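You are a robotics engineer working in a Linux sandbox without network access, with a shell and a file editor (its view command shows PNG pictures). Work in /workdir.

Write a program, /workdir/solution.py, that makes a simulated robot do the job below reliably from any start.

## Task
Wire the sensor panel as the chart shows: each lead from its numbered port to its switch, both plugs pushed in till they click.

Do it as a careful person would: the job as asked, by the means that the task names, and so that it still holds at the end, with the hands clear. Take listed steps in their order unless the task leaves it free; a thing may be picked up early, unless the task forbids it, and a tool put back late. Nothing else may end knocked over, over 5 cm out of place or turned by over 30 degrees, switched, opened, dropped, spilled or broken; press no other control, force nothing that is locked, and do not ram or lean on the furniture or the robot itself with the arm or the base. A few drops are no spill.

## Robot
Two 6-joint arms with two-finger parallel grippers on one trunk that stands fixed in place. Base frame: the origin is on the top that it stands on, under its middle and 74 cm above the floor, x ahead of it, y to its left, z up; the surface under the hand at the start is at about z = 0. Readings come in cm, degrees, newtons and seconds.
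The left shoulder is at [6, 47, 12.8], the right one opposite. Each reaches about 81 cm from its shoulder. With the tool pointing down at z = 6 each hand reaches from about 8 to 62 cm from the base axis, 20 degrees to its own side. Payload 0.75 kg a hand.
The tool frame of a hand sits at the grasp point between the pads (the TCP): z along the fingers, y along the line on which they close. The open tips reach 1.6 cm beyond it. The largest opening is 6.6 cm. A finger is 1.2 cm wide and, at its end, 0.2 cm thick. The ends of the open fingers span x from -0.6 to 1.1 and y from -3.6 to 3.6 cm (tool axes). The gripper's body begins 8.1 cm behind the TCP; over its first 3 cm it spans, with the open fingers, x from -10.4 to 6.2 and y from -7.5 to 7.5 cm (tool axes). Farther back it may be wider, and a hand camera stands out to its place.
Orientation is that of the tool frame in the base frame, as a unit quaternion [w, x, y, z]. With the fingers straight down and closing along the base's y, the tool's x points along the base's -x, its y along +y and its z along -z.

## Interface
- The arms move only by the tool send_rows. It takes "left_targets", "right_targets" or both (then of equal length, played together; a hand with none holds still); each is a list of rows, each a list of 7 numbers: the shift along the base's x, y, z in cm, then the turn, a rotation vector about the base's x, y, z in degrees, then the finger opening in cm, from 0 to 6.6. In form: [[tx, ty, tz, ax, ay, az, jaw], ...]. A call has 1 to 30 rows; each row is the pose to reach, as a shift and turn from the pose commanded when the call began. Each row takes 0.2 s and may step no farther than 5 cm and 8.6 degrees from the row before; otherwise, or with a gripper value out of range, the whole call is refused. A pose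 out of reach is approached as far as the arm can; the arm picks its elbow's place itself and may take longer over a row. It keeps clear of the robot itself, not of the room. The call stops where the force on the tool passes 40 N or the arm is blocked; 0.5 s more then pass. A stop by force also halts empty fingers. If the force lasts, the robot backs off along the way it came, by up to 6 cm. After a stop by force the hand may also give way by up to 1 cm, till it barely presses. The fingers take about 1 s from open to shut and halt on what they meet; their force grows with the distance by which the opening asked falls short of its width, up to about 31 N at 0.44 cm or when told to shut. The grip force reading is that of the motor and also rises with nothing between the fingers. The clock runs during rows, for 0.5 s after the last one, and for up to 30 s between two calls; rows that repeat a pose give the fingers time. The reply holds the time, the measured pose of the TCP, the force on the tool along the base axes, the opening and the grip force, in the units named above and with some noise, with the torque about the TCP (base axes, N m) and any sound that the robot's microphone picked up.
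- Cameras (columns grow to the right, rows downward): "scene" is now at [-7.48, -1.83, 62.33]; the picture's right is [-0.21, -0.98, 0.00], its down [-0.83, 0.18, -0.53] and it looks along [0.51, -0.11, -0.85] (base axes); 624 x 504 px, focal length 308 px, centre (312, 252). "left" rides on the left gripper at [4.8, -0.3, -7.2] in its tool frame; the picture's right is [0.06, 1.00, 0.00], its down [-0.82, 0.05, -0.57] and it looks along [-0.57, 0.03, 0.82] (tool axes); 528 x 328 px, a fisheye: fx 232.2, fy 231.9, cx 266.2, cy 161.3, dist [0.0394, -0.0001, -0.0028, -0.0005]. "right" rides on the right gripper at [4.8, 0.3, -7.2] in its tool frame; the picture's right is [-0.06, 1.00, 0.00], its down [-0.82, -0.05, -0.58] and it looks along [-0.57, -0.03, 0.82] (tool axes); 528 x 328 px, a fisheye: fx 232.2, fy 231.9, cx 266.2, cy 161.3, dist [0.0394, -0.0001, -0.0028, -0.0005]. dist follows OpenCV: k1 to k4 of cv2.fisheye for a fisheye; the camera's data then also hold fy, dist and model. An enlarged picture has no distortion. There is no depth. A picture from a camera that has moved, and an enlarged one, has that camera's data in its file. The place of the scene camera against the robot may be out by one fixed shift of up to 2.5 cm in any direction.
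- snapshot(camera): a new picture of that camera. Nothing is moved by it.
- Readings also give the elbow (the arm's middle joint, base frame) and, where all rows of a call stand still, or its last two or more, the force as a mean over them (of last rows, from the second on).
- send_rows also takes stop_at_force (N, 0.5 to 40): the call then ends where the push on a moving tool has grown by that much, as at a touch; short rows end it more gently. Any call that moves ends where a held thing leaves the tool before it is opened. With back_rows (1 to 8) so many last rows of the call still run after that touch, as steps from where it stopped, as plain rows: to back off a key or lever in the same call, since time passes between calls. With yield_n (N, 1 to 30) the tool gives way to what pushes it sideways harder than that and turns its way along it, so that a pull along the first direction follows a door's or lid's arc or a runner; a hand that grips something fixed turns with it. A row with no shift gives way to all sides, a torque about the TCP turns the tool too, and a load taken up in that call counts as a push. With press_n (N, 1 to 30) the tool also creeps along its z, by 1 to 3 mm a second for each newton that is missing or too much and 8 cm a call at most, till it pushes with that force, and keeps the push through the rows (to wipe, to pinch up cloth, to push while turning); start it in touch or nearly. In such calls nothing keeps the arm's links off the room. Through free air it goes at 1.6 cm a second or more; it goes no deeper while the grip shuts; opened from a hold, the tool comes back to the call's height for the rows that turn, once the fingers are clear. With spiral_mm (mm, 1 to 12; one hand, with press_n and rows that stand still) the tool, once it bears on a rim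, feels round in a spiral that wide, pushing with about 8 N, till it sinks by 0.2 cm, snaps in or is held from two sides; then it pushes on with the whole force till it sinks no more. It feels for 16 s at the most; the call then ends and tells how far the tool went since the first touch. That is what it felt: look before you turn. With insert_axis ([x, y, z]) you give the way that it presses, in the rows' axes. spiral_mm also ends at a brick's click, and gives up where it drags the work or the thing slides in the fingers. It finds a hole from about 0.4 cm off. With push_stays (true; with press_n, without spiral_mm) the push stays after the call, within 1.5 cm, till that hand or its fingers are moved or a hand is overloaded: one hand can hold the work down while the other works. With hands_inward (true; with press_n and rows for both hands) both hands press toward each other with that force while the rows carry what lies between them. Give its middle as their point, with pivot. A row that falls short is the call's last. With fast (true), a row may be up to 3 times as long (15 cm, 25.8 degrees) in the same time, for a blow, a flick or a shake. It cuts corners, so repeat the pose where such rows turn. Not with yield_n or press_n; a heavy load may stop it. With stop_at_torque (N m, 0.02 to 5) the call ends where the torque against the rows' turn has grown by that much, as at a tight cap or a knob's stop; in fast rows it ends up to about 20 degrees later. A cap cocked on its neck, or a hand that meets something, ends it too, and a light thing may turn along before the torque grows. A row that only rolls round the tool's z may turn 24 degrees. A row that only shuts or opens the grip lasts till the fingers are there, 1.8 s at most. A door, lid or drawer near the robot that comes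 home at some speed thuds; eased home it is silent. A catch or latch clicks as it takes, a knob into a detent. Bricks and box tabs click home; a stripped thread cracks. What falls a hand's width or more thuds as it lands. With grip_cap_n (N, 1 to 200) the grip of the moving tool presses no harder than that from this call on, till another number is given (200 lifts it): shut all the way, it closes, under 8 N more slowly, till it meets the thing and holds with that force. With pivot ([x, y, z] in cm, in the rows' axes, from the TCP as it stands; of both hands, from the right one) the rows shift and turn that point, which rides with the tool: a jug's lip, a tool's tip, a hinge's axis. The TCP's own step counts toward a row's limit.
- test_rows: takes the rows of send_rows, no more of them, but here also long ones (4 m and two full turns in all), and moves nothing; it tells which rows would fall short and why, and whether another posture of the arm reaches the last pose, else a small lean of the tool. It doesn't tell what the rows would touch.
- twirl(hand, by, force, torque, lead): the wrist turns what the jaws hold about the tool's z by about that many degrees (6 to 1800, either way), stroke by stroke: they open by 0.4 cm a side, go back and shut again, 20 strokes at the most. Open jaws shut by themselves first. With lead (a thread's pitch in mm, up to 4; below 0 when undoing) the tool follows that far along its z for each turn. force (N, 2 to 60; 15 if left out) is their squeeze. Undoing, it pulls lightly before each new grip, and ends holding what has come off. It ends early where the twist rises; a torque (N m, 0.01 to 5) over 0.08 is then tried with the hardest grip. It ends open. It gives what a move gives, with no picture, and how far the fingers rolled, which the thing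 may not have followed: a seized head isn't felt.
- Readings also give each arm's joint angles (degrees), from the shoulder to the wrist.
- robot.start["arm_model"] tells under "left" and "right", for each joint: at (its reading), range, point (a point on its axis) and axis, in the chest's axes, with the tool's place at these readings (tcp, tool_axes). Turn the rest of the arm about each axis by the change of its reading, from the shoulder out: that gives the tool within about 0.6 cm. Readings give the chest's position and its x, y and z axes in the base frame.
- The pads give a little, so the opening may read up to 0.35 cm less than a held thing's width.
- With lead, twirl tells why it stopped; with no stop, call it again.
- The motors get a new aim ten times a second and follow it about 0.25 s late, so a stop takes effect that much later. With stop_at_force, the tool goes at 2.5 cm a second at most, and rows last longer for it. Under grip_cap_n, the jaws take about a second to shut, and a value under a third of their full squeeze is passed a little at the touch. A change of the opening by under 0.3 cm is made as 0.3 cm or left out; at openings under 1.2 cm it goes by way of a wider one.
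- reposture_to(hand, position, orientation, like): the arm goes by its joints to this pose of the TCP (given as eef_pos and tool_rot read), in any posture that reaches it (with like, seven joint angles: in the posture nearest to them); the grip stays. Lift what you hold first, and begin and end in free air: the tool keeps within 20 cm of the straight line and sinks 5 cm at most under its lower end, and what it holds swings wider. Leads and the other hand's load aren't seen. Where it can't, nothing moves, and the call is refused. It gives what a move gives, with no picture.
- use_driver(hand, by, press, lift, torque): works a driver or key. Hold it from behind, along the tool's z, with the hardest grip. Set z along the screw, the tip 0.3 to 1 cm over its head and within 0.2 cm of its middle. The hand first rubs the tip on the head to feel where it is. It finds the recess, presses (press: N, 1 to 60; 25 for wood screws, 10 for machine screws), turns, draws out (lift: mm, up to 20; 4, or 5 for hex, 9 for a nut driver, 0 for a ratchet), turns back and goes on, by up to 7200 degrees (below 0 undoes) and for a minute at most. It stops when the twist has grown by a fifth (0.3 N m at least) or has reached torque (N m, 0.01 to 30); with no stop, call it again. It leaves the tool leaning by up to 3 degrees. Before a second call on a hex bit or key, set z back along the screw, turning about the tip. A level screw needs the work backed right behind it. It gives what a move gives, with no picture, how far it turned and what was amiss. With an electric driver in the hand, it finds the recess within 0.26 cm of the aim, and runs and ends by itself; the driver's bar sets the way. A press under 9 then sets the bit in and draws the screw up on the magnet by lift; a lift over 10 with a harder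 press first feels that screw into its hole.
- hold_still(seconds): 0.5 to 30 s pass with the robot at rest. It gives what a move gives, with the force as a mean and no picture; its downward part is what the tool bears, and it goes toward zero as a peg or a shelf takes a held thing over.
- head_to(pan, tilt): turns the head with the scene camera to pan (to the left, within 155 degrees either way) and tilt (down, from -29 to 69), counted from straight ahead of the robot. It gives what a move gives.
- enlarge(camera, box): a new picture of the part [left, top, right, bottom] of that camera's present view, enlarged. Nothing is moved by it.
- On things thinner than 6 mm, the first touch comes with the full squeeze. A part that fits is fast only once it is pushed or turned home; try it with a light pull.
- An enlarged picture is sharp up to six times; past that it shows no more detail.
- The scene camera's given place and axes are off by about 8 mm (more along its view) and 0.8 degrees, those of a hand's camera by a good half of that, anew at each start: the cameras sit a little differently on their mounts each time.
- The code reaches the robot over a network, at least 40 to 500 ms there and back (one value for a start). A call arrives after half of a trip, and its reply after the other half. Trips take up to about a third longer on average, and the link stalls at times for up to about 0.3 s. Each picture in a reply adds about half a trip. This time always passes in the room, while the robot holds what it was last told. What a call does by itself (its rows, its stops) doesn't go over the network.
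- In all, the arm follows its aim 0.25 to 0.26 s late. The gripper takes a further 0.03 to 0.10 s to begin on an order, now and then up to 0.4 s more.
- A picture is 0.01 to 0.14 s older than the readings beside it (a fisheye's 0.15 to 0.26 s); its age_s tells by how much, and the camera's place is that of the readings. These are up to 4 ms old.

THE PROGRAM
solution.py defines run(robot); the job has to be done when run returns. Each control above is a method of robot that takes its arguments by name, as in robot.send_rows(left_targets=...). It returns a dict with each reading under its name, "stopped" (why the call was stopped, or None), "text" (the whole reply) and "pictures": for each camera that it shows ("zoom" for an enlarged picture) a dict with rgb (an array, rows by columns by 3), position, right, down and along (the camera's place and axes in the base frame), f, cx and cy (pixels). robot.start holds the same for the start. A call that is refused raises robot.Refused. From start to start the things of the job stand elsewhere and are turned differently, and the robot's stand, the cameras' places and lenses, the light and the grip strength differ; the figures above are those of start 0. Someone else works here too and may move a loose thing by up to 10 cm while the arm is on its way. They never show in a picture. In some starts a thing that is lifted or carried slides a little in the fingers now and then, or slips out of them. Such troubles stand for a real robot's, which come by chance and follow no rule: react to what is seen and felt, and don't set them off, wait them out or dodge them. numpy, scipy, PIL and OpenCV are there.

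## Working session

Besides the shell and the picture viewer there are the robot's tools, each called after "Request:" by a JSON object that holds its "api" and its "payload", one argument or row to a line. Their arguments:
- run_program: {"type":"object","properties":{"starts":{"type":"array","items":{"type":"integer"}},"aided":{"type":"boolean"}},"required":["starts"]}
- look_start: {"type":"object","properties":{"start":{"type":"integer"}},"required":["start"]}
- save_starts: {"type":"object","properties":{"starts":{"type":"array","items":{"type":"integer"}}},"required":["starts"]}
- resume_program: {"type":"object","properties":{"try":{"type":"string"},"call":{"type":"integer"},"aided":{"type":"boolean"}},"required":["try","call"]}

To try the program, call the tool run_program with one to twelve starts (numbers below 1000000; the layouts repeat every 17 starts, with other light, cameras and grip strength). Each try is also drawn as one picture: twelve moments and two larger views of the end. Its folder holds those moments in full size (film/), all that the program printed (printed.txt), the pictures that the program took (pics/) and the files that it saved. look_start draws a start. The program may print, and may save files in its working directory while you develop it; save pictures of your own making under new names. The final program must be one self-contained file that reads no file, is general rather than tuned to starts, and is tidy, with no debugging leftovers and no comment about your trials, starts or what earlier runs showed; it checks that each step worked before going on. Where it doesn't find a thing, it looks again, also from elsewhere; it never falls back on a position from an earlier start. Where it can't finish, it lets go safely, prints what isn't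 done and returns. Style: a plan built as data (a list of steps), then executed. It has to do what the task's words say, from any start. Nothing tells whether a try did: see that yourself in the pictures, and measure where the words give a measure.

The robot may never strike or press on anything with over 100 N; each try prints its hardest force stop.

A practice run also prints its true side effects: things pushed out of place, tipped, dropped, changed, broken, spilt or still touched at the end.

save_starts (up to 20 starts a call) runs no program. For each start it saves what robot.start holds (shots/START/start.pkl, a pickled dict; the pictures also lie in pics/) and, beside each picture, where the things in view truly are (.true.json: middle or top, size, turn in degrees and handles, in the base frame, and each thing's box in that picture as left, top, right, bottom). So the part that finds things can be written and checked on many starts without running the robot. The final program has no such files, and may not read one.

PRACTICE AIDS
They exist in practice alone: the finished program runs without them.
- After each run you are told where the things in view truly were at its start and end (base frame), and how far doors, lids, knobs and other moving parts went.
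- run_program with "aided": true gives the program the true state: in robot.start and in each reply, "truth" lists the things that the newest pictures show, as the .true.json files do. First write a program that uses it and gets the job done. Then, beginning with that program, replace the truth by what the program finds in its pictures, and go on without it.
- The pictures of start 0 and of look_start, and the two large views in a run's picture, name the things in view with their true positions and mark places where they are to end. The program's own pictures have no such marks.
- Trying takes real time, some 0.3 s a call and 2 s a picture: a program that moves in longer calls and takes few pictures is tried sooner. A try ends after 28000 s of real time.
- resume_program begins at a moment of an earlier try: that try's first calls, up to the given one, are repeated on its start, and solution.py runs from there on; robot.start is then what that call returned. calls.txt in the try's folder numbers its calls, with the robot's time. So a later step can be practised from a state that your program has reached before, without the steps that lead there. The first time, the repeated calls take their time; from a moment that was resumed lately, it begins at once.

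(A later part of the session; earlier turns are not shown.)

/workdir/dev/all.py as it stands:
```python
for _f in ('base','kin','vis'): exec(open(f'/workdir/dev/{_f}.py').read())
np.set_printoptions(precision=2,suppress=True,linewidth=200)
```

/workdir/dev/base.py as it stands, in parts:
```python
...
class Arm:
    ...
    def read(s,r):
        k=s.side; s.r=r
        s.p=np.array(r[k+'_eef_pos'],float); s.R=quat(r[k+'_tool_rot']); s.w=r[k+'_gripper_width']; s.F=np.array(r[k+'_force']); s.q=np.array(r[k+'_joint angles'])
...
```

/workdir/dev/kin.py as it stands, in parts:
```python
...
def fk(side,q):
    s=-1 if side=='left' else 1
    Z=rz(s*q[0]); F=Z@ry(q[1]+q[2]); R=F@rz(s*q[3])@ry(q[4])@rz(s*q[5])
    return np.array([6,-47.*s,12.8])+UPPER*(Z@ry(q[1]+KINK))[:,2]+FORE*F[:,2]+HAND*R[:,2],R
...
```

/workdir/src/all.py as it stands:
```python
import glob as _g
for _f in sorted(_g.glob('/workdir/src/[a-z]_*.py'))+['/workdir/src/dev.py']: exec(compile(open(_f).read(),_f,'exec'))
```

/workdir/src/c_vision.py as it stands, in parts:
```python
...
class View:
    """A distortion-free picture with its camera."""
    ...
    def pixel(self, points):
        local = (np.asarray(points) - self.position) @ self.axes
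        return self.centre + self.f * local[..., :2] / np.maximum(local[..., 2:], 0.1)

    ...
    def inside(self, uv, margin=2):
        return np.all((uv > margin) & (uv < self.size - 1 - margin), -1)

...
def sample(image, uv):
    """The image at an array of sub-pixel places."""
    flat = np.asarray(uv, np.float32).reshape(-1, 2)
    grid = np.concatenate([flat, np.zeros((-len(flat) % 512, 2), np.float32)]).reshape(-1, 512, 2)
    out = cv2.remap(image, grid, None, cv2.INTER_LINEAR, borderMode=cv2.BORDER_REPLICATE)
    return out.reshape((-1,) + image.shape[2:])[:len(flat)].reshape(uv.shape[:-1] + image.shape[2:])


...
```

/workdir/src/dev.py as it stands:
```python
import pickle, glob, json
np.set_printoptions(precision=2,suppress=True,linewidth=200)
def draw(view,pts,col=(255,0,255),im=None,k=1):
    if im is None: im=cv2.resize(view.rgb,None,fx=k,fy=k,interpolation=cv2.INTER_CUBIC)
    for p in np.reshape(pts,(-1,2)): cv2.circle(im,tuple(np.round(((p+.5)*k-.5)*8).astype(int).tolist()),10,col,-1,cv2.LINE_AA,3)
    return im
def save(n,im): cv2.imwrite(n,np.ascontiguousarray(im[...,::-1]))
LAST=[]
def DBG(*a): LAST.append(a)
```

```bash
cd /workdir && cat dev/base.py dev/kin.py dev/arm2.py dev/e5.py; cat mk
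```

```text
import numpy as np, cv2, pickle, json
from scipy.spatial.transform import Rotation
from scipy.optimize import least_squares
def unit(v):
    v=np.asarray(v,float); return v/np.linalg.norm(v,axis=-1,keepdims=True)
def rotv(v): return Rotation.from_rotvec(np.asarray(v,float),degrees=True).as_matrix()
def logr(R): return Rotation.from_matrix(R).as_rotvec(degrees=True)
def rx(a): return rotv([a,0,0])
def ry(a): return rotv([0,a,0])
def rz(a): return rotv([0,0,a])
def quat(q): return Rotation.from_quat([q[1],q[2],q[3],q[0]]).as_matrix()
def tool(heading,lean,roll=0): return rz(heading)@rx(roll)@ry(180-lean)
LOG=[]
def log(*a):
    with open('log.txt','a') as f: print(*a,file=f)
REC={}
def dump():
    pickle.dump(REC,open('rec.pkl','wb'))
class Arm:
    def __init__(s,robot,side):
        s.robot=robot; s.side=side; s.read(robot.start); s.cp=s.p.copy(); s.cR=s.R.copy(); s.jaw=min(s.w,6.6)
    def read(s,r):
        k=s.side; s.r=r
        s.p=np.array(r[k+'_eef_pos'],float); s.R=quat(r[k+'_tool_rot']); s.w=r[k+'_gripper_width']; s.F=np.array(r[k+'_force']); s.q=np.array(r[k+'_joint angles'])
    def send(s,rows,**kw):
        rows=[[float(x) for x in r] for r in rows]
        r=s.robot.send_rows(**{s.side+'_targets':rows},**kw); s.read(r)
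        s.cp=s.cp+np.array(rows[-1][:3]); s.cR=rotv(rows[-1][3:6])@s.cR; s.jaw=rows[-1][6]
        if r['stopped']: log('STOP',r['text'].split('\n')[-1]); s.cp,s.cR=s.p.copy(),s.R.copy()
        REC.setdefault('moves',[]).append(dict(side=s.side,cp=s.cp,cR=s.cR,p=s.p,R=s.R,r={k:v for k,v in r.items() if k not in('pictures','truth')}))
        return r
    def by(s,d,w=(0,0,0),jaw=None,step=2.5,astep=7,hold=0,**kw):
        d=np.array(d,float); w=np.array(w,float); jaw=s.jaw if jaw is None else jaw
        n=int(max(1,np.ceil(np.linalg.norm(d)/step),np.ceil(np.linalg.norm(w)/astep)))
        k=int(np.ceil((n+hold)/30)); n=int(np.ceil(n/k))
        for _ in range(k):
            r=s.send([[*(d/k*min(i,n)/n),*(w/k*min(i,n)/n),jaw] for i in range(1,n+1+hold)],**kw)
        return r
    def cmd(s,p,R,**kw): return s.by(np.array(p)-s.cp,logr(R@s.cR.T),**kw)
    def to(s,p,R,**kw): return s.by(np.array(p)-s.p,logr(R@s.R.T),**kw)
    def st(s,tag=''):
        log(tag,'t',s.r['t'],'p',s.p,'e',(s.p-s.cp).round(2),'er',logr(s.R@s.cR.T).round(1),'F',s.F,'w',s.w,'g',s.r[s.side+'_finger_force'],'stop',s.r['stopped'])
    def pic(s,tag,box=None):
        if box is None: r=s.robot.snapshot(camera=s.side); p=r['pictures'][s.side]
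        else: r=s.robot.enlarge(camera=s.side,box=[int(b) for b in box]); p=r['pictures']['zoom']
        REC[tag]=dict(pic=p,p=s.p,R=s.R,q=s.q,w=s.w,truth=r.get('truth'),side=s.side); return p
def plugs(r): return [t for t in r['truth'] if 'plug' in t['name']]
UPPER,FORE,HAND,KINK=30.594,30.0,19.97,11.31
def fk(side,q):
    s=-1 if side=='left' else 1
    Z=rz(s*q[0]); F=Z@ry(q[1]+q[2]); R=F@rz(s*q[3])@ry(q[4])@rz(s*q[5])
    return np.array([6,-47.*s,12.8])+UPPER*(Z@ry(q[1]+KINK))[:,2]+FORE*F[:,2]+HAND*R[:,2],R
def ik(side,p,R):
    s=-1 if side=='left' else 1
    w=p-HAND*R[:,2]-[6,-47.*s,12.8]; D=np.linalg.norm(w)
    if not 5<D<UPPER+FORE: return None
    az=np.degrees(np.arctan2(w[1],w[0])); el=np.degrees(np.arccos(w[2]/D))
    up=el-np.degrees(np.arccos((D*D+UPPER**2-FORE**2)/(2*D*UPPER)))
    fo=el+np.degrees(np.arccos((D*D+FORE**2-UPPER**2)/(2*D*FORE)))
    M=(rz(az)@ry(fo)).T@R
    a=np.degrees(np.arctan2(M[1,2],M[0,2])); b=np.degrees(np.arccos(M[2,2])); c=np.degrees(np.arctan2(M[2,1],-M[2,0]))
    return np.array([s*az,up-KINK,fo-up+KINK,s*a,b,s*c])
def jacobian(side,q):
    """cm and radians of the tool per radian of each joint"""
    p,R=fk(side,q); cols=[]
    for k in np.eye(6)*.01:
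        p1,R1=fk(side,q+k); cols.append(np.r_[p1-p,np.radians(logr(R1@R.T))]/np.radians(.01))
    return np.array(cols).T
BAND=np.array([.5,1.8,1.1,.5,.6,.5])
class Hand(Arm):
    def __init__(s,robot,side):
        super().__init__(robot,side); pic=robot.start['pictures'][side]; s.lens=pic; s.shift=np.zeros(3)
        v=View(pic); s.mount=(v.pos-s.p)@s.R; s.axes=s.R.T@v.axes; s.sig=None; s.n=0
    def joints(s): return ik(s.side,s.p,s.R)
    def look(s,pts,margin=10,tag=None):
        """pts in base frame"""
        Q=((np.reshape(pts,(-1,3))-s.p)@s.R-s.mount-s.shift)@s.axes; r=np.hypot(Q[:,0],Q[:,1]); th=np.arctan2(r,Q[:,2]); k=s.lens['dist']
        rd=th*(1+k[0]*th**2+k[1]*th**4+k[2]*th**6+k[3]*th**8)
        uv=Q[:,:2]*(rd/np.maximum(r,1e-6))[:,None]*s.lens['f']+[s.lens['cx'],s.lens['cy']]
        lo,hi=uv.min(0)-margin,uv.max(0)+margin; h=min(max((hi-lo).max()/2,45),160); c=np.clip((lo+hi)/2,h,np.array([528,328])-h)
        s.n+=1; tag=tag or f'{s.side}{s.n}'
        v=View(s.pic(tag,np.r_[c-h,c+h]),s.R@s.shift); REC[tag]['shift']=s.shift; return v
    def calibrate(s):
        v=s.look(s.p+np.array([[.8,-3.3,1.6],[.8,3.3,1.6],[-.6,3.3,-.4],[-.6,-3.3,-.4]])@s.R.T,25)
        x,q=fit_fingers(v,s.p,s.R,s.w); s.shift=s.shift+x; log('calib',s.side,x.round(2),q)
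    def rows_to(s,qs,jaw=None,**kw):
        rows=[]
        for q in qs:
            p,R=fk(s.side,q); rows.append([*(p-s.cp),*logr(R@s.cR.T),s.jaw if jaw is None else jaw])
        return s.send(rows,**kw)
    def place(s,p,R,way=None,**kw):
        qt=ik(s.side,p,R); q=s.joints(); qc0=ik(s.side,s.cp,s.cR); u=qc0-q
        if way is not None:
            sig=np.where(ik(s.side,p+.3*np.array(way),R)>qt,1,-1)
            u=u+(sig-(s.sig if s.sig is not None else 0))*BAND/2; s.sig=sig
        qc=qt+u; back=qc-s.sig*(BAND+.4)*((qt-q)*s.sig<.3+(BAND if way is not None else 0))
        n=int(max(1,np.ceil(np.abs(back-qc0).max()/2.5)))
        qs=[qc0+(back-qc0)*i/n for i in range(1,n+1)]+[back]+[back+(qc-back)*t for t in (.45,.8,1,1)]
        s.rows_to(qs,**kw)
        log('  place err',(s.p-p).round(2),logr(s.R@R.T).round(1),'u',(qc-s.joints()).round(2),'sig',s.sig,'F',s.F)
    def glide(s,p,R,step=.5,hold=1,**kw):
        qc0=ik(s.side,s.cp,s.cR); u=qc0-s.joints(); n=int(max(1,np.ceil(np.linalg.norm(p-s.p)/step))); w=logr(R@s.R.T)
        qs=[ik(s.side,s.p+(p-s.p)*i/n,rotv(w*i/n)@s.R)+u for i in range(1,n+1)]
        r=s.rows_to(qs+qs[-1:]*hold,**kw)
        log('  glide err',(s.p-p).round(2),logr(s.R@R.T).round(1),'F',s.F); return r
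def hd(h): return np.array([np.cos(np.radians(h)),np.sin(np.radians(h)),0])
LEAN=25
def blob_fit(v,hue,d,z=.7):
    m=colour_mask(v,hue)
    dt=cv2.distanceTransform(np.pad(m,1).astype(np.uint8),cv2.DIST_L2,5)[1:-1,1:-1]; ys,xs=np.nonzero(dt>.9*dt.max())
    c=v.pos+v.ray([xs.mean(),ys.mean()])*v.f*.7/dt.max()
    return fit_plug(v,m,c+1.6*d,d)
def truth(r,col,near):
    t=min([t for t in plugs(r) if t['name'].startswith(col)],key=lambda t:np.linalg.norm(np.array(t['centre'])-near)); return t
def tstr(t): return f"{t['centre']} yaw {t['yaw']} tilt {t['tilt']}"
def pick(H,col,c,h):
    d=hd(h); o=c+.6*d; R=tool(h,LEAN)
    H.cmd(o+[0,0,14],R,jaw=3.2); H.cmd(o-1.3*d+[0,0,5],R); H.sig=None
    H.place(o-1.3*d+[0,0,4],R,way=[0,0,-1])
    for i in range(2):
        v=H.look([o-4.5*d,o+2.5*d],25); o,d,q=blob_fit(v,HUES[col],d); log('plug',o.round(2),ang(d),q)
        h=ang(d)[0]; R=tool(h,LEAN); G=o-1.3*hd(h)+[0,0,1.79-.7+.08]
        if i==0: H.place(G+[0,0,2],R)
    H.place(G+[0,0,1.5],R); H.glide(G,R); H.st('down')
    v=H.look([o-4*d,o+2.5*d],15); o,d,q=blob_fit(v,HUES[col],d); log('plug',o.round(2),ang(d),q,'tool',((o-H.p)@H.R).round(2))
    H.by([0,0,0],jaw=0); H.st('shut')
    v=H.look([o-4*d,o+2.5*d],15); o,d,q=fit_plug(v,colour_mask(v,HUES[col]),o,d,held=True); log('plug',o.round(2),ang(d),q,'tool',((o-H.p)@H.R).round(2),(d@H.R).round(3))
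    ot,dt=(o-H.p)@H.R,d@H.R
    H.by([0,0,8]); H.st('lift')
    return ot,dt
def held(H,col,ot,dt,extra=[]):
    o,d=H.p+H.R@ot,H.R@dt
    v=H.look([o-3.6*d,o+2.5*d]+extra,10); o,d,q=fit_plug(v,colour_mask(v,HUES[col]),o,d,held=True)
    ot,dt=(o-H.p)@H.R,d@H.R
    log('held',o.round(2),ang(d),q,'tool',ot.round(2),dt.round(3),'truth',tstr(truth(REC[f'{H.side}{H.n}'],col,o)))
    return v,ot,dt
def socket(v,S,n):
    best=None
    for u,w,r in ring_candidates(v,v.scale(S)):
        c=v.hit([u,w],S,n)
        if best is None or np.linalg.norm(c-S)<np.linalg.norm(best-S): best=c
    c,m,q=fit_ring(v,best,n); log('socket',c.round(2),ang(m),q); return c,m
K=np.array([1.1,2.5,4.1,.45,1.25,.18])
def extra(r): return [l for l in r['text'].split('\n') if not l.startswith(('left','right','t:','chest','head'))]
def run(robot):
  try:
    L=Hand(robot,'left'); L.calibrate()
    ot,dt=pick(L,'orange',np.array([31,25.5,.7]),93)
    v,ot,dt=held(L,'orange',ot,dt)
    S=np.array([39.3,7.3,4.8]); n=hd(0); R=tool(0,LEAN)
    L.cmd(S-8*n+[0,0,7],R); L.cmd(S-7.5*n+[0,0,1.8],R); L.sig=None
    L.place(S-7*n+[0,0,1.8],R,way=n)
    way=hd(0)
    for i,gap in enumerate((2.5,1,.5,.4,.3,.3,.3,.3)):
        v,ot,dt=held(L,'orange',ot,dt,[S+[0,0,2]])
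        if i<2: S,n=socket(v,S,n)
        else: S,m,q=fit_ring(v,S,n,.1,arc=(0,181)); log('half',S.round(2),q)
        d=L.R@dt; ax=np.cross(d,n); R=rotv(np.degrees(ax))@L.R if i<2 else R
        tip=L.p+L.R@(ot+2.22*dt); log('tip-S',(tip-S).round(2))
        if i>2 and np.linalg.norm((tip-S)[1:])<.04: break
        L.place(S-gap*way-R@(ot+2.22*dt),R)
    n=way
    p0=L.p+(S-tip); R=L.R; u0=ik('left',L.cp,L.cR)-L.joints()
    for s in (0,.2,.4,.6):
        L.glide(p0+n*s,R,step=.15); log('depth',(L.p-p0).round(2))
        if (L.p-p0)@n<s-.15: break
    v,ot,dt=held(L,'orange',ot,dt,[S+[0,0,3]])
    corr=np.zeros(6); arm=R@(ot-1.3*dt)
    for F in (2,4,6,8,10,12,14,16,18,20):
        s=(L.p-p0)@n; ql=ik('left',p0+s*n,R); corr-=.3*(L.joints()-ql)
        ff=jacobian('left',ql).T@np.r_[F*n,np.cross(arm,F*n)]/100/K
        qc=ik('left',p0+(s+.2)*n,R)+u0+ff+corr; q0=ik('left',L.cp,L.cR)
        r=L.rows_to([(qc+q0)/2,qc,qc]); log('F',F,'depth',(L.p-p0).round(2),logr(L.R@R.T).round(1),'F',L.F,'corr',corr.round(1),extra(r),tstr(truth(r,'orange',S)))
        if 'click' in r['text'] or r['stopped']: break
    v,ot,dt=held(L,'orange',ot,dt,[S+[0,0,3]])
    qc=L.joints()+u0*.5; q0=ik('left',L.cp,L.cR); L.rows_to([q0+(qc-q0)*t for t in (.25,.5,.75,1,1)]); L.st('relax')
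    v,ot,dt=held(L,'orange',ot,dt,[S+[0,0,5]])
    L.by([0,0,0],jaw=2.4); L.by(-n*1+[0,0,4]); L.st('off')
    L.look([S-4*n,S+[0,0,5]]); L.by([-8,15,15]); z=robot.enlarge(camera='scene',box=[170,170,290,270])
  finally: dump()
#!/bin/sh
cd /workdir/dev; cat "$@" > ../solution.py; python3 -m py_compile ../solution.py
```

```bash
cd /workdir && cat dev/vis.py | sed -n 1,200p; cat dev/e7.py dev/t_s.py dev/t_pl.py dev/t_c.py; cat mont.py
```

```text
from scipy import ndimage
HUES={'orange':25,'yellow':51,'green':129,'blue':217,'purple':277}
class View:
    """A distortion-free picture with its camera; axes has the columns right, down, along."""
    def __init__(s,pic,shift=0):
        s.rgb=pic['rgb']; s.f=float(pic['f']); s.c=np.array([pic['cx'],pic['cy']],float)-0.5
        s.pos=np.array(pic['position'],float)+shift
        s.axes=Rotation.from_matrix(np.array([pic['right'],pic['down'],pic['along']],float).T).as_matrix()
        s.h,s.w=s.rgb.shape[:2]
        s.smooth=cv2.GaussianBlur(s.rgb.astype(np.float32),(0,0),0.8)
    def px(s,P):
        Q=(np.asarray(P)-s.pos)@s.axes
        return s.c+s.f*Q[...,:2]/np.maximum(Q[...,2:],0.1)
    def ray(s,uv):
        n=(np.asarray(uv,float)-s.c)/s.f
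        return unit(np.concatenate([n,np.ones_like(n[...,:1])],-1)@s.axes.T)
    def hit(s,uv,point,normal=(0,0,1.)):
        r=s.ray(uv); return s.pos+r*(((np.asarray(point)-s.pos)@normal)/(r@normal))[...,None]
    def scale(s,P): return s.f/((np.asarray(P)-s.pos)@s.axes[:,2])
    def inside(s,uv,m=2): return (uv[...,0]>m)&(uv[...,0]<s.w-1-m)&(uv[...,1]>m)&(uv[...,1]<s.h-1-m)
def sample(img,uv):
    uv=np.asarray(uv,np.float32); flat=uv.reshape(-1,2); n=len(flat); pad=np.zeros((-n%512,2),np.float32)
    m=np.concatenate([flat,pad]).reshape(-1,512,2)
    out=cv2.remap(img,m,None,cv2.INTER_LINEAR,borderMode=cv2.BORDER_REPLICATE)
    return out.reshape((-1,)+img.shape[2:])[:n].reshape(uv.shape[:-1]+img.shape[2:])
def hsv_of(view): return cv2.cvtColor(view.smooth/255,cv2.COLOR_RGB2HSV)
def colour_mask(view,hue):
    h,s,v=np.moveaxis(hsv_of(view),-1,0); dh=np.abs((h-hue+180)%360-180)
    if hue<40: m=(dh<11)&(s>0.57)
    elif hue<75: m=(dh<11)&(s>0.52)
    else: m=(dh<28)&(s>0.3)
    return m&(v>0.13)
def across(d):
    a=unit(np.cross([0,0,1.],d)); return a,np.cross(d,a)
BODY_R,BODY_L,COL_R,COL_L,PIN_R,PIN_L,CONE_L,CONE_R0,CONE_R1=0.7,2.5,0.76,1.1,0.38,1.2,1.0,0.5,0.33
def plug_points(cam,o,d,s,r,phi):
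    """phi in degrees from the side that faces the camera; nan-free; |phi|=999 is the outline"""
    t=cam-o; u=t-(t@d)*d; rho=np.linalg.norm(u); u=u/rho; v=np.cross(d,u)
    ph=np.where(np.abs(phi)>900,np.sign(phi)*np.arccos(np.minimum(r/rho,1)),np.radians(phi))
    rad=np.cos(ph)[:,None]*u+np.sin(ph)[:,None]*v
    P=o+s[:,None]*d+r[:,None]*rad
    T=np.where((np.abs(phi)>900)[:,None],d,np.cross(d,rad))
    return P,T,rad
def edge_table(parts):
    rows=[]
    for name,s,r,phi in parts:
        s,r,phi=np.broadcast_arrays(np.atleast_1d(s),r,phi); rows+=[(name,a,b,c) for a,b,c in zip(s,r,phi)]
    return np.array([x[0] for x in rows]),*(np.array([x[i] for x in rows],float) for i in (1,2,3))
DIM=dict(rj=.687,lb=2.43,ch=.068,ri=.665,rc0=.508,lc=.965,rc1=.33,lk=.994,rk=.74,lp=2.1,rp=.383)
def plug_edges(held=False,D=DIM):
    L=np.linspace; near=L(-60,60,13); far=np.r_[L(95,122,5),L(-122,-95,5)]; lb=D['lb']; end=-lb-D['lc']
    side=np.r_[L(-2.35,-2.05,4),L(-.25,-.1,2)] if held else L(-2.35,-.15,12)
    t=L(.35,.9,6); cone=(-lb-t*D['lc'],D['rc0']+t*(D['rc1']-D['rc0']))
    return edge_table([('side',side,.7,999),('side',side,.7,-999),('joint',0,D['rj'],L(-70,70,21)),
      ('far',-lb+D['ch'],.7,far),('cone',*cone,999),('cone',*cone,-999),('step',end,D['rc1'],np.r_[L(100,118,3),L(-118,-100,3)]),
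      ('rim',-lb+D['ch'],.7,near),('rim2',-lb,D['ri'],near),('base',-lb,D['rc0'],near),('end',end,D['rc1'],near[::2]),
      ('collar',D['lk'],D['rk'],near),('pin',D['lp'],D['rp'],L(-55,55,9))])
def draw(view,pts,col=(255,0,255),im=None,k=2):
    if im is None: im=cv2.resize(view.rgb,None,fx=k,fy=k,interpolation=cv2.INTER_CUBIC)
    for p in np.reshape(pts,(-1,2)): cv2.circle(im,tuple(np.round(((p+.5)*k-.5)*8).astype(int).tolist()),10,col,-1,cv2.LINE_AA,3)
    return im
def save(n,im): cv2.imwrite(n,im[...,::-1])
def find_edges(view,uv,nrm,reach,img=None,sign=None):
    t=np.arange(-reach,reach+.01,.5); img=view.smooth if img is None else img
    tan=nrm[:,::-1]*[1,-1]
    prof=sum(sample(img,uv[:,None]+t[:,None]*nrm[:,None]+k*tan[:,None]) for k in (-1,0,1))/3
    g=prof[:,2:]-prof[:,:-2]
    g=np.linalg.norm(g,axis=-1) if g.ndim==3 else g*sign
    i=np.clip(np.argmax(g*np.exp(-.5*(t[1:-1]/reach)**2),1),1,g.shape[1]-2); k=np.arange(len(uv))
    a,b,c=g[k,i-1],g[k,i],g[k,i+1]
    off=t[i+1]+.5*np.clip(.5*(a-c)/np.minimum(a-2*b+c,-1e-6),-1,1)
    return uv+off[:,None]*nrm,b
def normals(view,P,T):
    uv=view.px(P); t=unit(view.px(P+.01*T)-uv); return uv,t[:,::-1]*[1,-1]
def sdf(mask):
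    m=mask.astype(np.uint8)
    a=cv2.distanceTransform(m,cv2.DIST_L2,5); b=cv2.distanceTransform(1-m,cv2.DIST_L2,5)
    return cv2.GaussianBlur(np.where(m>0,.5-a,b-.5).astype(np.float32),(0,0),.8)
def bilinear(img,uv): return ndimage.map_coordinates(img,[uv[:,1],uv[:,0]],order=1,mode='nearest')
def fit_plug(view,mask,o,d,held=False,prior_deg=8):
    name,s,r,phi=plug_edges(held); D=sdf(mask); a,b=across(d); sc=view.scale(o)
    pose=lambda x:(o+x[:3],unit(d+x[3]*a+x[4]*b))
    outline=np.isin(name,['side','joint','far','cone','step'])
    def pixels(x,k=slice(None)): return view.px(plug_points(view.pos,*pose(x),s[k],r[k],phi[k])[0])
    def off_mask(x):
        uv=pixels(x,outline)
        return np.r_[bilinear(D,uv)*view.inside(uv),x[4]/np.radians(prior_deg),x[:3]*.3]
    x=np.zeros(5)
    for f in (.3*sc,.08*sc,1.): x=least_squares(off_mask,x,loss='cauchy',f_scale=max(f,1.),x_scale=[1,1,1,.3,.3],max_nfev=25).x
    x1=x.copy(); best=None
    for tilt in np.radians([0,-2,2,-4,4]):
        x=x1+[0,0,0,0,tilt]
        for reach in (3,2,2):
            P,T,_=plug_points(view.pos,*pose(x),s,r,phi); uv,n=normals(view,P,T); e,g=find_edges(view,uv,n,reach)
            w=np.clip(g/np.where(outline,8,4),0,1)*view.inside(uv); miss=np.sum((uv-e)*n,1)
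            J=np.stack([np.sum((pixels(x+1e-4*k)-uv)*n,1)/1e-4 for k in np.eye(5)],1); dx=np.zeros(5)
            for _ in range(5):
                W=w/(1+((miss+J@dx)/.5)**2); dx=-np.linalg.solve(J.T@(W[:,None]*J)+np.eye(5),J.T@(W*miss))
            x=x+dx; miss=miss+J@dx
        score=np.mean(w/(1+(miss/.6)**2))
        if best is None or score>best[0]: best=score,x; view.dbg=(pixels(x),e,name,miss,pose(x1),n,w)
    return *pose(best[1]),best[0]
RING_R,LAMP_H=.9365,4.2
def ring_candidates(view,px_per_cm):
    """dark holes inside a pale ring: (u,v,radius)"""
    pale=view.smooth.min(-1); grey=view.smooth.max(-1); out=[]
    for rel in (.35,.5,.65):
        k=int(px_per_cm*1.3)|1
        closed=cv2.morphologyEx(grey,cv2.MORPH_CLOSE,cv2.getStructuringElement(cv2.MORPH_ELLIPSE,(k,k)))
        cs,_=cv2.findContours((grey<rel*closed).astype(np.uint8),cv2.RETR_EXTERNAL,cv2.CHAIN_APPROX_NONE)
        for c in cs:
            if len(c)<10: continue
            (u,v),(a,b),ang=cv2.fitEllipse(c); A=cv2.contourArea(c)
            if not(.55<max(a,b)/px_per_cm/.8<1.5 and min(a,b)>.45*max(a,b) and abs(A/(np.pi*a*b/4)-1)<.08): continue
            if all(np.hypot(u-p[0],v-p[1])>a/2 for p in out): out.append((u,v,max(a,b)/2))
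    return out
def fit_ring(view,c,n,prior_deg=5,R=None,arc=(0,360)):
    R=R or RING_R
    a,b=across(n); t=np.radians(np.arange(*arc,5.))[:,None]; x=np.zeros(5)
    def pts(x):
        m=unit(n+x[3]*a+x[4]*b); u,v=across(m)
        return c+x[:3]+R*(np.cos(t)*u+np.sin(t)*v),np.cos(t)*v-np.sin(t)*u,m
    sc=view.scale(c)
    for reach in (.2*sc,.08*sc,2.5):
        P,T,_=pts(x); uv,nn=normals(view,P,T); e,g=find_edges(view,uv,nn,max(reach,2.5)); w=np.clip(g/5,0,1)*view.inside(uv)
        f=least_squares(lambda x:np.r_[w*np.sum((view.px(pts(x)[0])-e)*nn,1),x[3:]/np.radians(prior_deg)*.3],x,loss='cauchy',f_scale=max(reach/6,.4)); x=f.x
    view.dbg=(view.px(pts(x)[0]),e,f.fun[:-2])
    return c+x[:3],pts(x)[2],np.mean((np.abs(f.fun[:-2])<.8)&(w>.3))
def ang(d): return np.round([np.degrees(np.arctan2(d[1],d[0])),np.degrees(np.arcsin(d[2]))],1)

def fit_fingers(view,p,R,width):
    """shift of the camera in tool axes that puts the fingers' edges where the picture has them"""
    t=np.linspace(.15,.85,8)[:,None]; k=np.linspace(.08,1,14)[:,None]
    A,B,C=np.array([.8,0,1.6]),np.array([-.22,0,1.6]),np.array([-.59,0,-.4])
    one=np.r_[A+t*(B-A),B+k*(C-B)]; tan=np.r_[t*0+unit(B-A),k*0+unit(C-B)]
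    y=np.array([0,width/2,0]); P=np.r_[one+y,one-y]; T=np.r_[tan,tan]
    grey=view.smooth.max(-1); lo,hi=np.percentile(grey,[4,70]); D=sdf(grey<lo+.45*(hi-lo))
    at=lambda x:p+(P-x)@R.T
    x=np.zeros(3)
    for f in (20,5,1): x=least_squares(lambda x:np.r_[bilinear(D,view.px(at(x))),x],x,loss='cauchy',f_scale=f).x
    uv,n=normals(view,at(x),T@R.T); e,g=find_edges(view,uv,n,3)
    f=least_squares(lambda x:np.sum((view.px(at(x))-e)*n,1),x,loss='cauchy',f_scale=.5)
    view.dbg=(view.px(at(f.x)),f.fun)
    return f.x,np.mean(np.abs(f.fun)<1)
def box_of(v,lo,hi):
    P=np.array([[x,y,z] for x in (lo[0],hi[0]) for y in (lo[1],hi[1]) for z in (lo[2],hi[2])]); uv=v.px(P)
    return [int(b) for b in np.r_[np.maximum(uv.min(0),0),np.minimum(uv.max(0),[v.w,v.h])]]
def run(robot):
  try:
    L=Hand(robot,'left'); R=Hand(robot,'right')
    for H,y in ((L,49),(R,-49)): H.cmd([30,y,27],tool(0,0),step=4); H.calibrate()
    robot.head_to(pan=0,tilt=56)
    r=robot.snapshot(camera='scene'); REC['whole']=dict(pic=r['pictures']['scene'],truth=r['truth']); v=View(r['pictures']['scene'])
    n,lab,st,c=cv2.connectedComponentsWithStats(cv2.morphologyEx(colour_mask(v,51).astype(np.uint8),cv2.MORPH_OPEN,np.ones((3,3))))
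    hub=v.hit(c[1+np.argmax(st[1:,4])],[0,0,7]); x,y=hub[:2]
    for tag,lo,hi in (('pl',[x-8,y-4,3],[x+6,y+30,12]),('pr',[x-8,y-36,3],[x+6,y+2,12]),('chart',[x+10,y-30,0],[x+22,y+30,36]),('tl',[2,-4,0],[x+4,52,3]),('tr',[2,-54,0],[x+4,4,3])):
        b=box_of(v,lo,hi); r=robot.enlarge(camera='scene',box=b); REC[tag]=dict(pic=r['pictures']['zoom'],truth=r['truth']); log(tag,b,r['pictures']['zoom']['rgb'].shape,r['pictures']['zoom']['f'])
  finally: dump()
exec(open('/workdir/src/all.py').read())
import time
for i in range(17):
  try:
    R=pickle.load(open(f'data/s{i}.pkl','rb')); v=View(R['whole']['pic'])
    n,lab,st,c=cv2.connectedComponentsWithStats(cv2.morphologyEx(v.mask('yellow').astype(np.uint8),cv2.MORPH_OPEN,np.ones((3,3))))
    hub=v.hit(c[1+np.argmax(st[1:,4])],7*UP)
    S,n=find_sockets([View(R[t]['pic']) for t in('pl','pr')],hub); P=np.array([s for s,_ in S])
    print(i,len(S),round(heading_of(n),1),P[0],np.diff(-P@across(n)[0]).round(1),end=' ')
    labs=[socket_label(w,s,n) for s,w in S]
    rows=read_chart(View(R['chart']['pic']),hub+[18,0,12]); LAST.clear()
    a=match_labels([r[1] for r in rows],{k:l[1] for k,l in enumerate(labs) if l[0]}); b=match_labels([r[2] for r in rows],{k:l[1] for k,l in enumerate(labs) if not l[0]})
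    print(a,b,[(np.sort(l[0],1)[:,-1].min().round(2).item(),np.diff(np.sort(l[0],1)[:,-2:]).min().round(2).item()) for l in LAST])
  except Trouble as e: print(e)
exec(open('/workdir/src/all.py').read())
import time
out={}
for i in range(17):
    R=pickle.load(open(f'data/s{i}.pkl','rb')); v=View(R['whole']['pic'])
    n,lab,st,c=cv2.connectedComponentsWithStats(cv2.morphologyEx(v.mask('yellow').astype(np.uint8),cv2.MORPH_OPEN,np.ones((3,3))))
    hub=v.hit(c[1+np.argmax(st[1:,4])],7*UP)
    S,n=find_sockets([View(R[t]['pic']) for t in('pl','pr')],hub); P=np.array([s for s,_ in S]); l=across(n)[0]
    ok=lambda p:((p-P[0])@n<-1)|((p-P[0])@l>6)|((p-P[-1])@l<-6)
    V=[View(R[t]['pic']) for t in('tl','tr')]; line=''; t0=time.time(); E=[]; bad=0; out[i]=dict(P=P,n=n,plugs={})
    for col in HUES:
        pl=sorted([p for w in V for p in lying_plugs(w,col,lambda p:ok(p)&((p-P[0])@n<8))],key=lambda p:-p.score); keep=[]
        for p in pl:
            if all(length(p.origin-k.origin)>3 for k in keep): keep.append(p)
        T=[np.array(t['centre']) for t in R['whole']['truth'] if t['name']==col+' plug']
        bad=max([bad]+[p.score for p in keep[2:]]); keep=sorted(keep[:2],key=lambda p:-p.origin[1]); out[i]['plugs'][col]=[(p.origin,p.axis) for p in keep]
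        for p in keep: E.append(min((p.at(-.6)-t for t in T),key=length)); line+=f" {col[0]}{-(p.at(GRIP)-P[0])@n:.1f}/{heading_of(p.axis):.0f}"+('' if p.score>.65 else f'({p.score:.2f})')
    E=np.array(E); print(i,line,'| err',E.mean(0)[:2].round(1),np.abs(E-E.mean(0)).max().round(1),'false %.2f'%bad,'%.1fs'%(time.time()-t0))
pickle.dump(out,open('data/layouts.pkl','wb'))
exec(open('/workdir/src/all.py').read())
Ls=pickle.load(open('data/layouts.pkl','rb')); ims=[]; true=[]
def crop(w,p,txt):
    c=w.pixel(p.at(-1)); im=cv2.getRectSubPix(draw(w,w.pixel(p.at(np.array([0,2.2])))),(100,60),tuple(map(float,c))); im=cv2.resize(im,None,fx=1.9,fy=1.9); cv2.putText(im,txt,(2,12),0,.45,(0,0,0)); return im
for i in range(17):
    R=pickle.load(open(f'data/s{i}.pkl','rb')); P,n=Ls[i]['P'],Ls[i]['n']; l=across(n)[0]
    ok=lambda p:(((p-P[0])@n<-1)|((p-P[0])@l>6)|((p-P[-1])@l<-6))&((p-P[0])@n<8)
    V=[View(R[t]['pic']) for t in('tl','tr')]
    for col in HUES:
        pl=sorted([(p,w) for w in V for p in lying_plugs(w,col,ok)],key=lambda p:-p[0].score); keep=[]
        for p in pl:
            if all(length(p[0].origin-k[0].origin)>3 for k in keep): keep.append(p)
        true+=[(p.score,crop(w,p,f'{i} {col} {p.score:.2f}')) for p,w in keep[:2]]
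        ims+=[(p.score,crop(w,p,f'{i} {col} {p.score:.2f}')) for p,w in keep[2:3]]
true.sort(key=lambda t:t[0]); ims.sort(key=lambda t:-t[0]); print(np.percentile([t[0] for t in true],[5,25,50]))
R=pickle.load(open('data/s3.pkl','rb')); P,n=Ls[3]['P'],Ls[3]['n']; l=across(n)[0]; out=[]
for t,c in (('pl',P[0]),('pr',P[-1])):
    w=View(R[t]['pic']); U,Z=np.meshgrid(np.arange(19,-19,-.05),np.arange(13,-6,-.05)); im=sample(w.rgb,w.pixel(c+U[...,None]*l+Z[...,None]*UP)).copy()
    for k in range(-6,13,2): cv2.line(im,(0,(13-k)*20),(760,(13-k)*20),(0,255,255),1); cv2.putText(im,str(k+5),(0,(13-k)*20),0,.4,(255,0,0))
    for k in range(-18,19,2): cv2.line(im,((19-k)*20,0),((19-k)*20,10),(0,255,255),1); cv2.putText(im,str(k),((19-k)*20,20),0,.4,(255,0,0))
    out.append(im)
save('v/a.png',np.vstack([np.hstack([t[1] for t in true[:8]]),np.hstack([t[1] for t in ims[:8]]),np.hstack([t[1] for t in ims[8:16]]),np.hstack(out)]))
import sys
from PIL import Image
# usage: mont.py out cols scale files...
out,cols,sc=sys.argv[1],int(sys.argv[2]),float(sys.argv[3]); fs=sys.argv[4:]
ims=[Image.open(f).convert('RGB') for f in fs]
ims=[i.resize((int(i.width*sc),int(i.height*sc)),Image.LANCZOS) if sc!=1 else i for i in ims]
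w=max(i.width for i in ims); h=max(i.height for i in ims)
W=Image.new('RGB',(w*min(cols,len(ims)),h*((len(ims)+cols-1)//cols)))
from PIL import ImageDraw
d=ImageDraw.Draw(W)
for k,i in enumerate(ims):
    W.paste(i,((k%cols)*w,(k//cols)*h)); d.text(((k%cols)*w+3,(k//cols)*h+3),fs[k].split('/')[-1][:-4],fill=(255,0,255))
W.save(out)
```

View /workdir/start0/pics/000_scene.png

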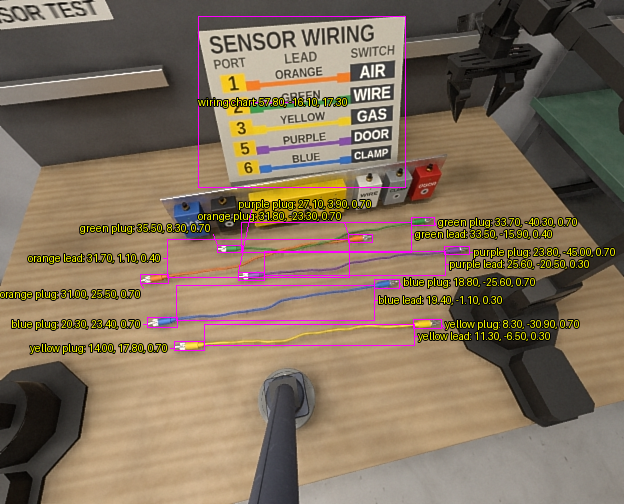

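```bash
cd /workdir && cat > dev/t_top.py <<'EOF'
exec(open('/workdir/src/all.py').read())
Ls=pickle.load(open('data/layouts.pkl','rb')); ims=[]
import sys
for i in range(17):
    R=pickle.load(open(f'data/s{i}.pkl','rb'))
    X,Y=np.meshgrid(np.arange(52,0,-.2),np.arange(52,-54,-.2),indexing='ij'); P=np.stack([X,Y,0*X+.5],-1)
    im=np.zeros(X.shape+(3,),np.uint8)
    for t in ('whole','tl','tr'):
        w=View(R[t]['pic']); uv=w.pixel(P); ok=w.inside(uv); im[ok]=sample(w.rgb,uv)[ok]
    cv2.putText(im,str(i),(5,20),0,.7,(255,0,255),2)
    for s in Ls[i]['P']: cv2.circle(im,(int((52-s[1])*5),int((52-s[0])*5)),3,(255,0,255),-1)
    ims.append(im)
ims.append(ims[0]*0)
save('v/a.png',np.vstack([np.hstack(ims[k:k+3]) for k in range(0,18,3)]))
EOF
python3 dev/t_top.py
```

```text
(no output)
```

View /workdir/v/a.png

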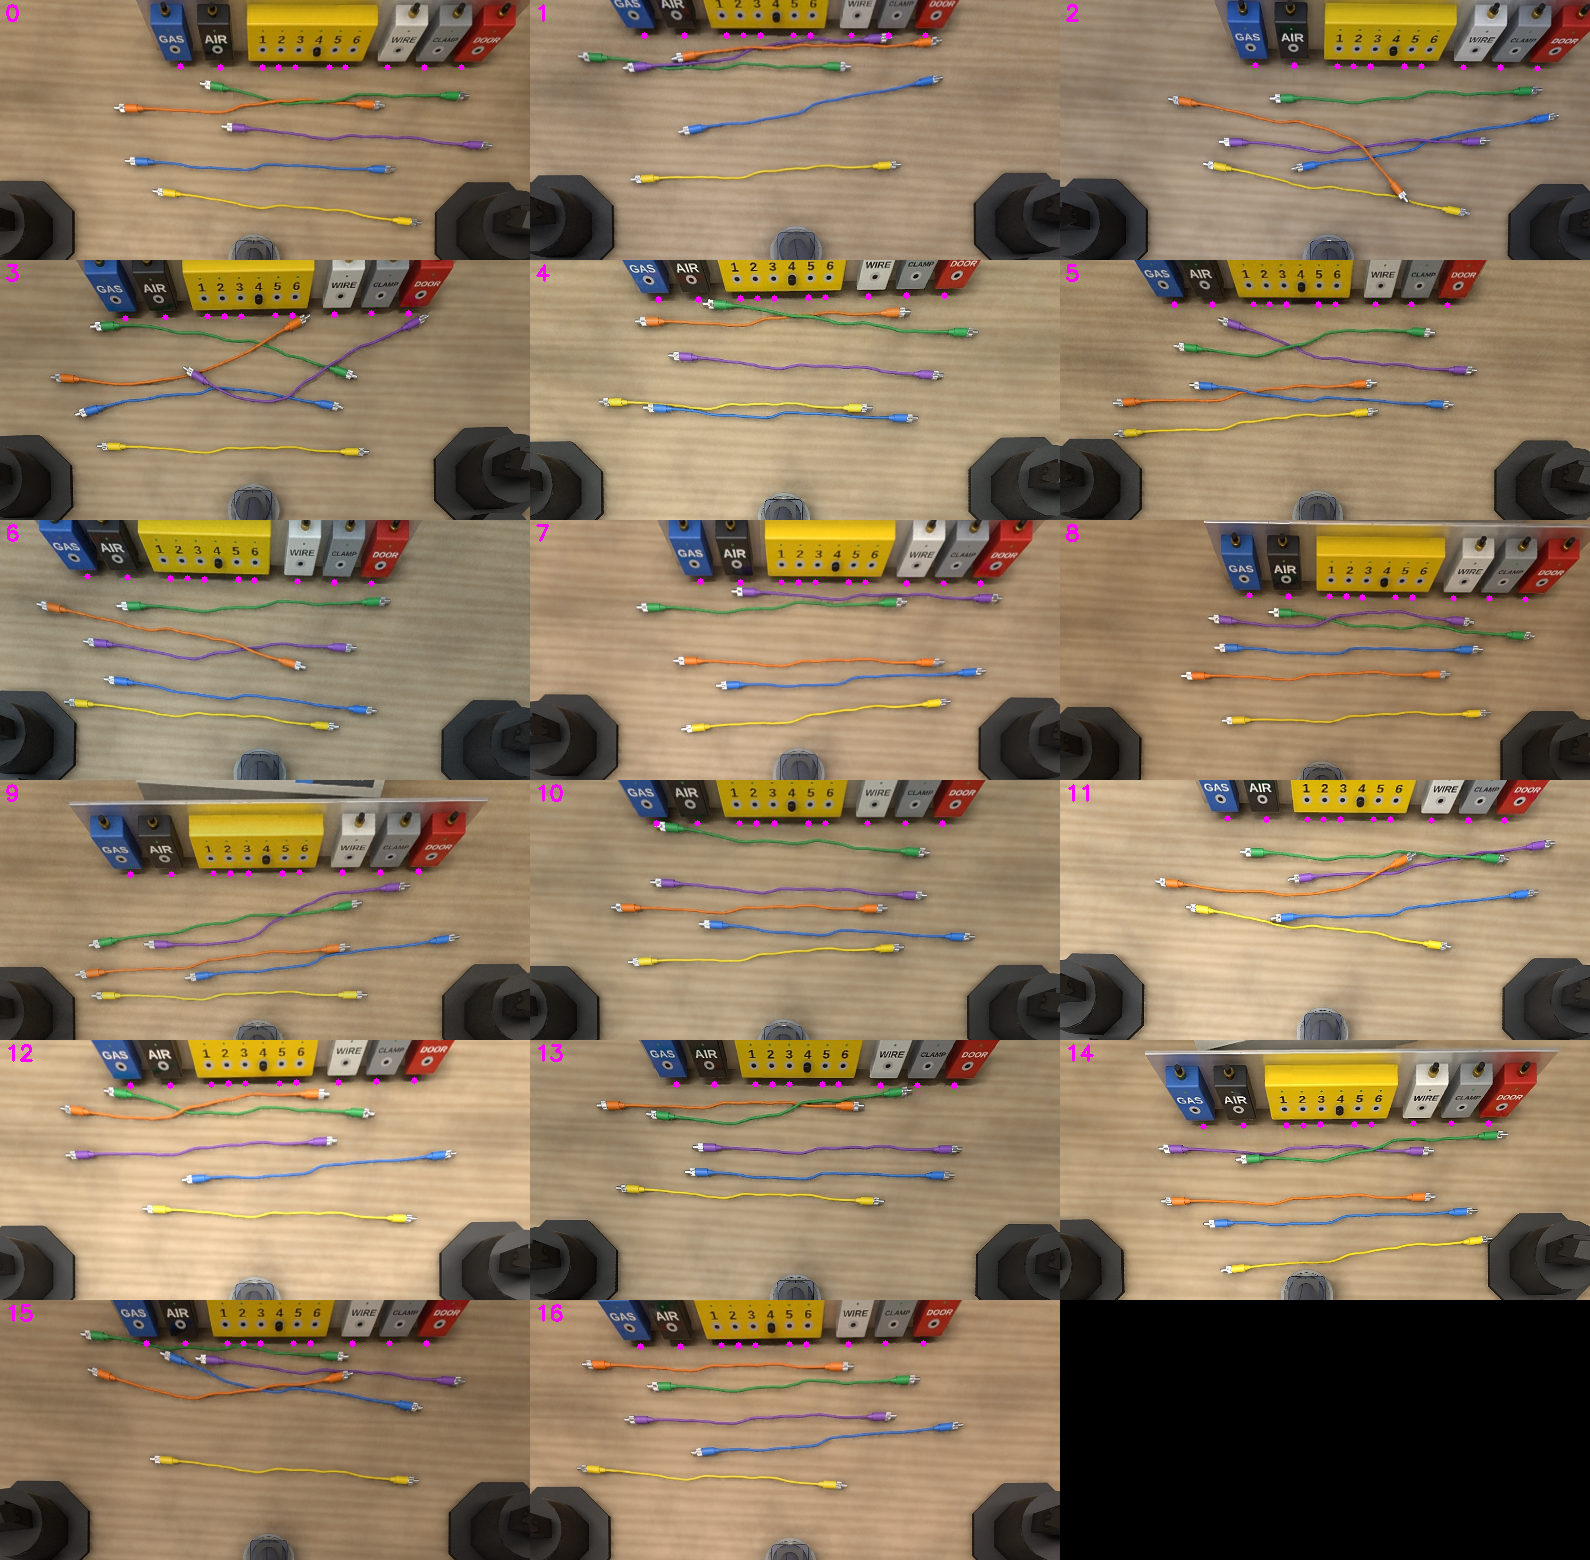

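```bash
cd /workdir && python3 - <<'EOF'
import pickle,numpy as np,glob,json
np.set_printoptions(precision=2,suppress=True,linewidth=200)
exec(open('dev/base.py').read()); exec(open('dev/kin.py').read())
for i in range(0,17,2):
    s=pickle.load(open(f'shots/{i}/start.pkl','rb'))
    e=[fk(k,np.delete(s[k+'_joint angles'],2))[0]-s[k+'_eef_pos'] for k in('left','right')]
    R=pickle.load(open(f'data/s{i}.pkl','rb'))
    z=[t['centre'][2] for t in R['whole']['truth'] if 'plug' in t['name']]
    print(i,s['chest position'],e,min(z),s['left_eef_pos'],s['right_eef_pos'])
print(s.keys()); print([ (j['range']) for j in s['arm_model']['left']['joints']] if 'joints' in s['arm_model']['left'] else s['arm_model']['left'])
print({t['name'] for t in R['whole']['truth']}); print([t for t in R['whole']['truth']][:3])
EOF
ls runs | tail -5; ls runs/011*; cat runs/011*/calls.txt | tail -5
```

```text
0 [0.01, 0.0, 12.79] [array([ 0.03,  0.01, -0.05]), array([ 0.02, -0.01, -0.01])] 0.7 [39.63, 46.97, 26.17] [39.94, -44.91, 26.76]
2 [-0.0, 0.01, 12.81] [array([-0.  , -0.02, -0.02]), array([ 0.04,  0.01, -0.04])] 0.7 [30.09, 46.97, 32.48] [30.72, -28.4, 33.24]
4 [0.0, 0.01, 12.81] [array([ 0.04, -0.04,  0.06]), array([ 0.03,  0.02, -0.02])] 0.7 [31.34, 16.36, 29.54] [26.44, -11.5, 29.68]
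6 [-0.0, -0.0, 12.79] [array([ 0.  , -0.05,  0.05]), array([0.02, 0.02, 0.05])] 0.7 [27.55, 22.26, 31.01] [30.07, -47.01, 32.51]
8 [0.01, 0.01, 12.82] [array([-0.01, -0.08, -0.07]), array([0.  , 0.04, 0.05])] 0.7 [28.57, 3.93, 26.59] [35.47, -40.05, 26.82]
10 [0.0, 0.01, 12.78] [array([ 0.02, -0.02, -0.03]), array([-0.01,  0.02,  0.02])] 0.7 [32.41, 13.93, 26.64] [33.16, -12.09, 26.61]
12 [0.0, 0.01, 12.8] [array([ 0.04, -0.05,  0.  ]), array([-0.02,  0.03,  0.05])] 0.7 [25.81, 12.95, 29.63] [32.34, -14.07, 26.68]
14 [0.0, -0.0, 12.79] [array([-0.03, -0.04, -0.08]), array([0.04, 0.03, 0.05])] 0.7 [28.42, 4.69, 26.57] [29.69, -19.09, 26.74]
16 [-0.01, 0.01, 12.8] [array([ 0.03, -0.03,  0.02]), array([-0.  ,  0.06, -0.03])] 0.7 [29.68, 19.18, 26.73] [33.93, -9.73, 26.58]
dict_keys(['stopped', 'text', 't', 'left_eef_pos', 'left_tool_rot', 'left_force', 'left_moment', 'left_gripper_width', 'left_finger_force', 'left_joint angles', 'left_elbow', 'right_eef_pos', 'right_tool_rot', 'right_force', 'right_moment', 'right_gripper_width', 'right_finger_force', 'right_joint angles', 'right_elbow', 'chest position', 'chest axes', 'head pan, tilt', 'pictures', 'arm_model'])
{'at': [49.57, 2.22, 0.0, 79.82, 0.03, 98.82, 49.35], 'range': [[-175.0, 175.0], [-104.0, 70.0], [0.0, 0.0], [2.0, 178.0], [-175.0, 175.0], [-105.0, 126.0], [-175.0, 175.0]], 'point': [[6.0, 47.0, -4.8], [6.0, 47.0, 0.0], [6.0, 47.0, 0.0], [10.61, 41.59, 29.75], [23.46, 26.51, 32.52], [29.88, 18.97, 33.91], [29.77, 19.09, 23.43]], 'axis': [[0.0, 0.0, -1.0], [0.7612, 0.6485, 0.0], [0.0, 0.0, 0.0], [0.7612, 0.6485, 0.0], [-0.6423, 0.7538, -0.1385], [0.7612, 0.6485, -0.0006], [0.0102, -0.0111, 0.9999]], 'slides': [False, False, False, False, False, False, False], 'tcp': [29.68, 19.19, 13.93], 'tool_axes': [[-1.0, 0.0031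, 0.0094], [0.0032, 0.9999, 0.011], [-0.0094, 0.0111, -0.9999]]}
{'yellow plug', 'orange lead', 'yellow lead', 'purple lead', 'blue plug', 'blue lead', 'green lead', 'orange plug', 'purple plug', 'green plug'}
[{'name': 'orange lead', 'centre': [40.4, 14.5, 0.3], 'corners': [[40.8, 36.3, 0.7], [39.9, -7.3, 0.7], [39.9, -7.3, 0.7], [40.8, 36.3, 0.7]], 'top_z': 0.7}, {'name': 'orange plug', 'centre': [40.8, 39.0, 0.7], 'size': [1.5, 1.5, 5.8], 'yaw': 2.0, 'tilt': 91, 'foot_top_z': [-0.2, 1.6]}, {'name': 'orange plug', 'centre': [39.8, -10.0, 0.7], 'size': [1.5, 1.5, 5.8], 'yaw': 175.0, 'tilt': 91, 'foot_top_z': [-0.2, 1.6]}]
014_start15
014_start16
014_start9
015_start0
016_start0
calls.txt
film
film.png
log.txt
pics
printed.txt
rec.pkl
solution.py
48 63.6 s send_rows
49 64.8 s send_rows
50 65.0 s enlarge
51 67.9 s send_rows
52 68.2 s enlarge
```

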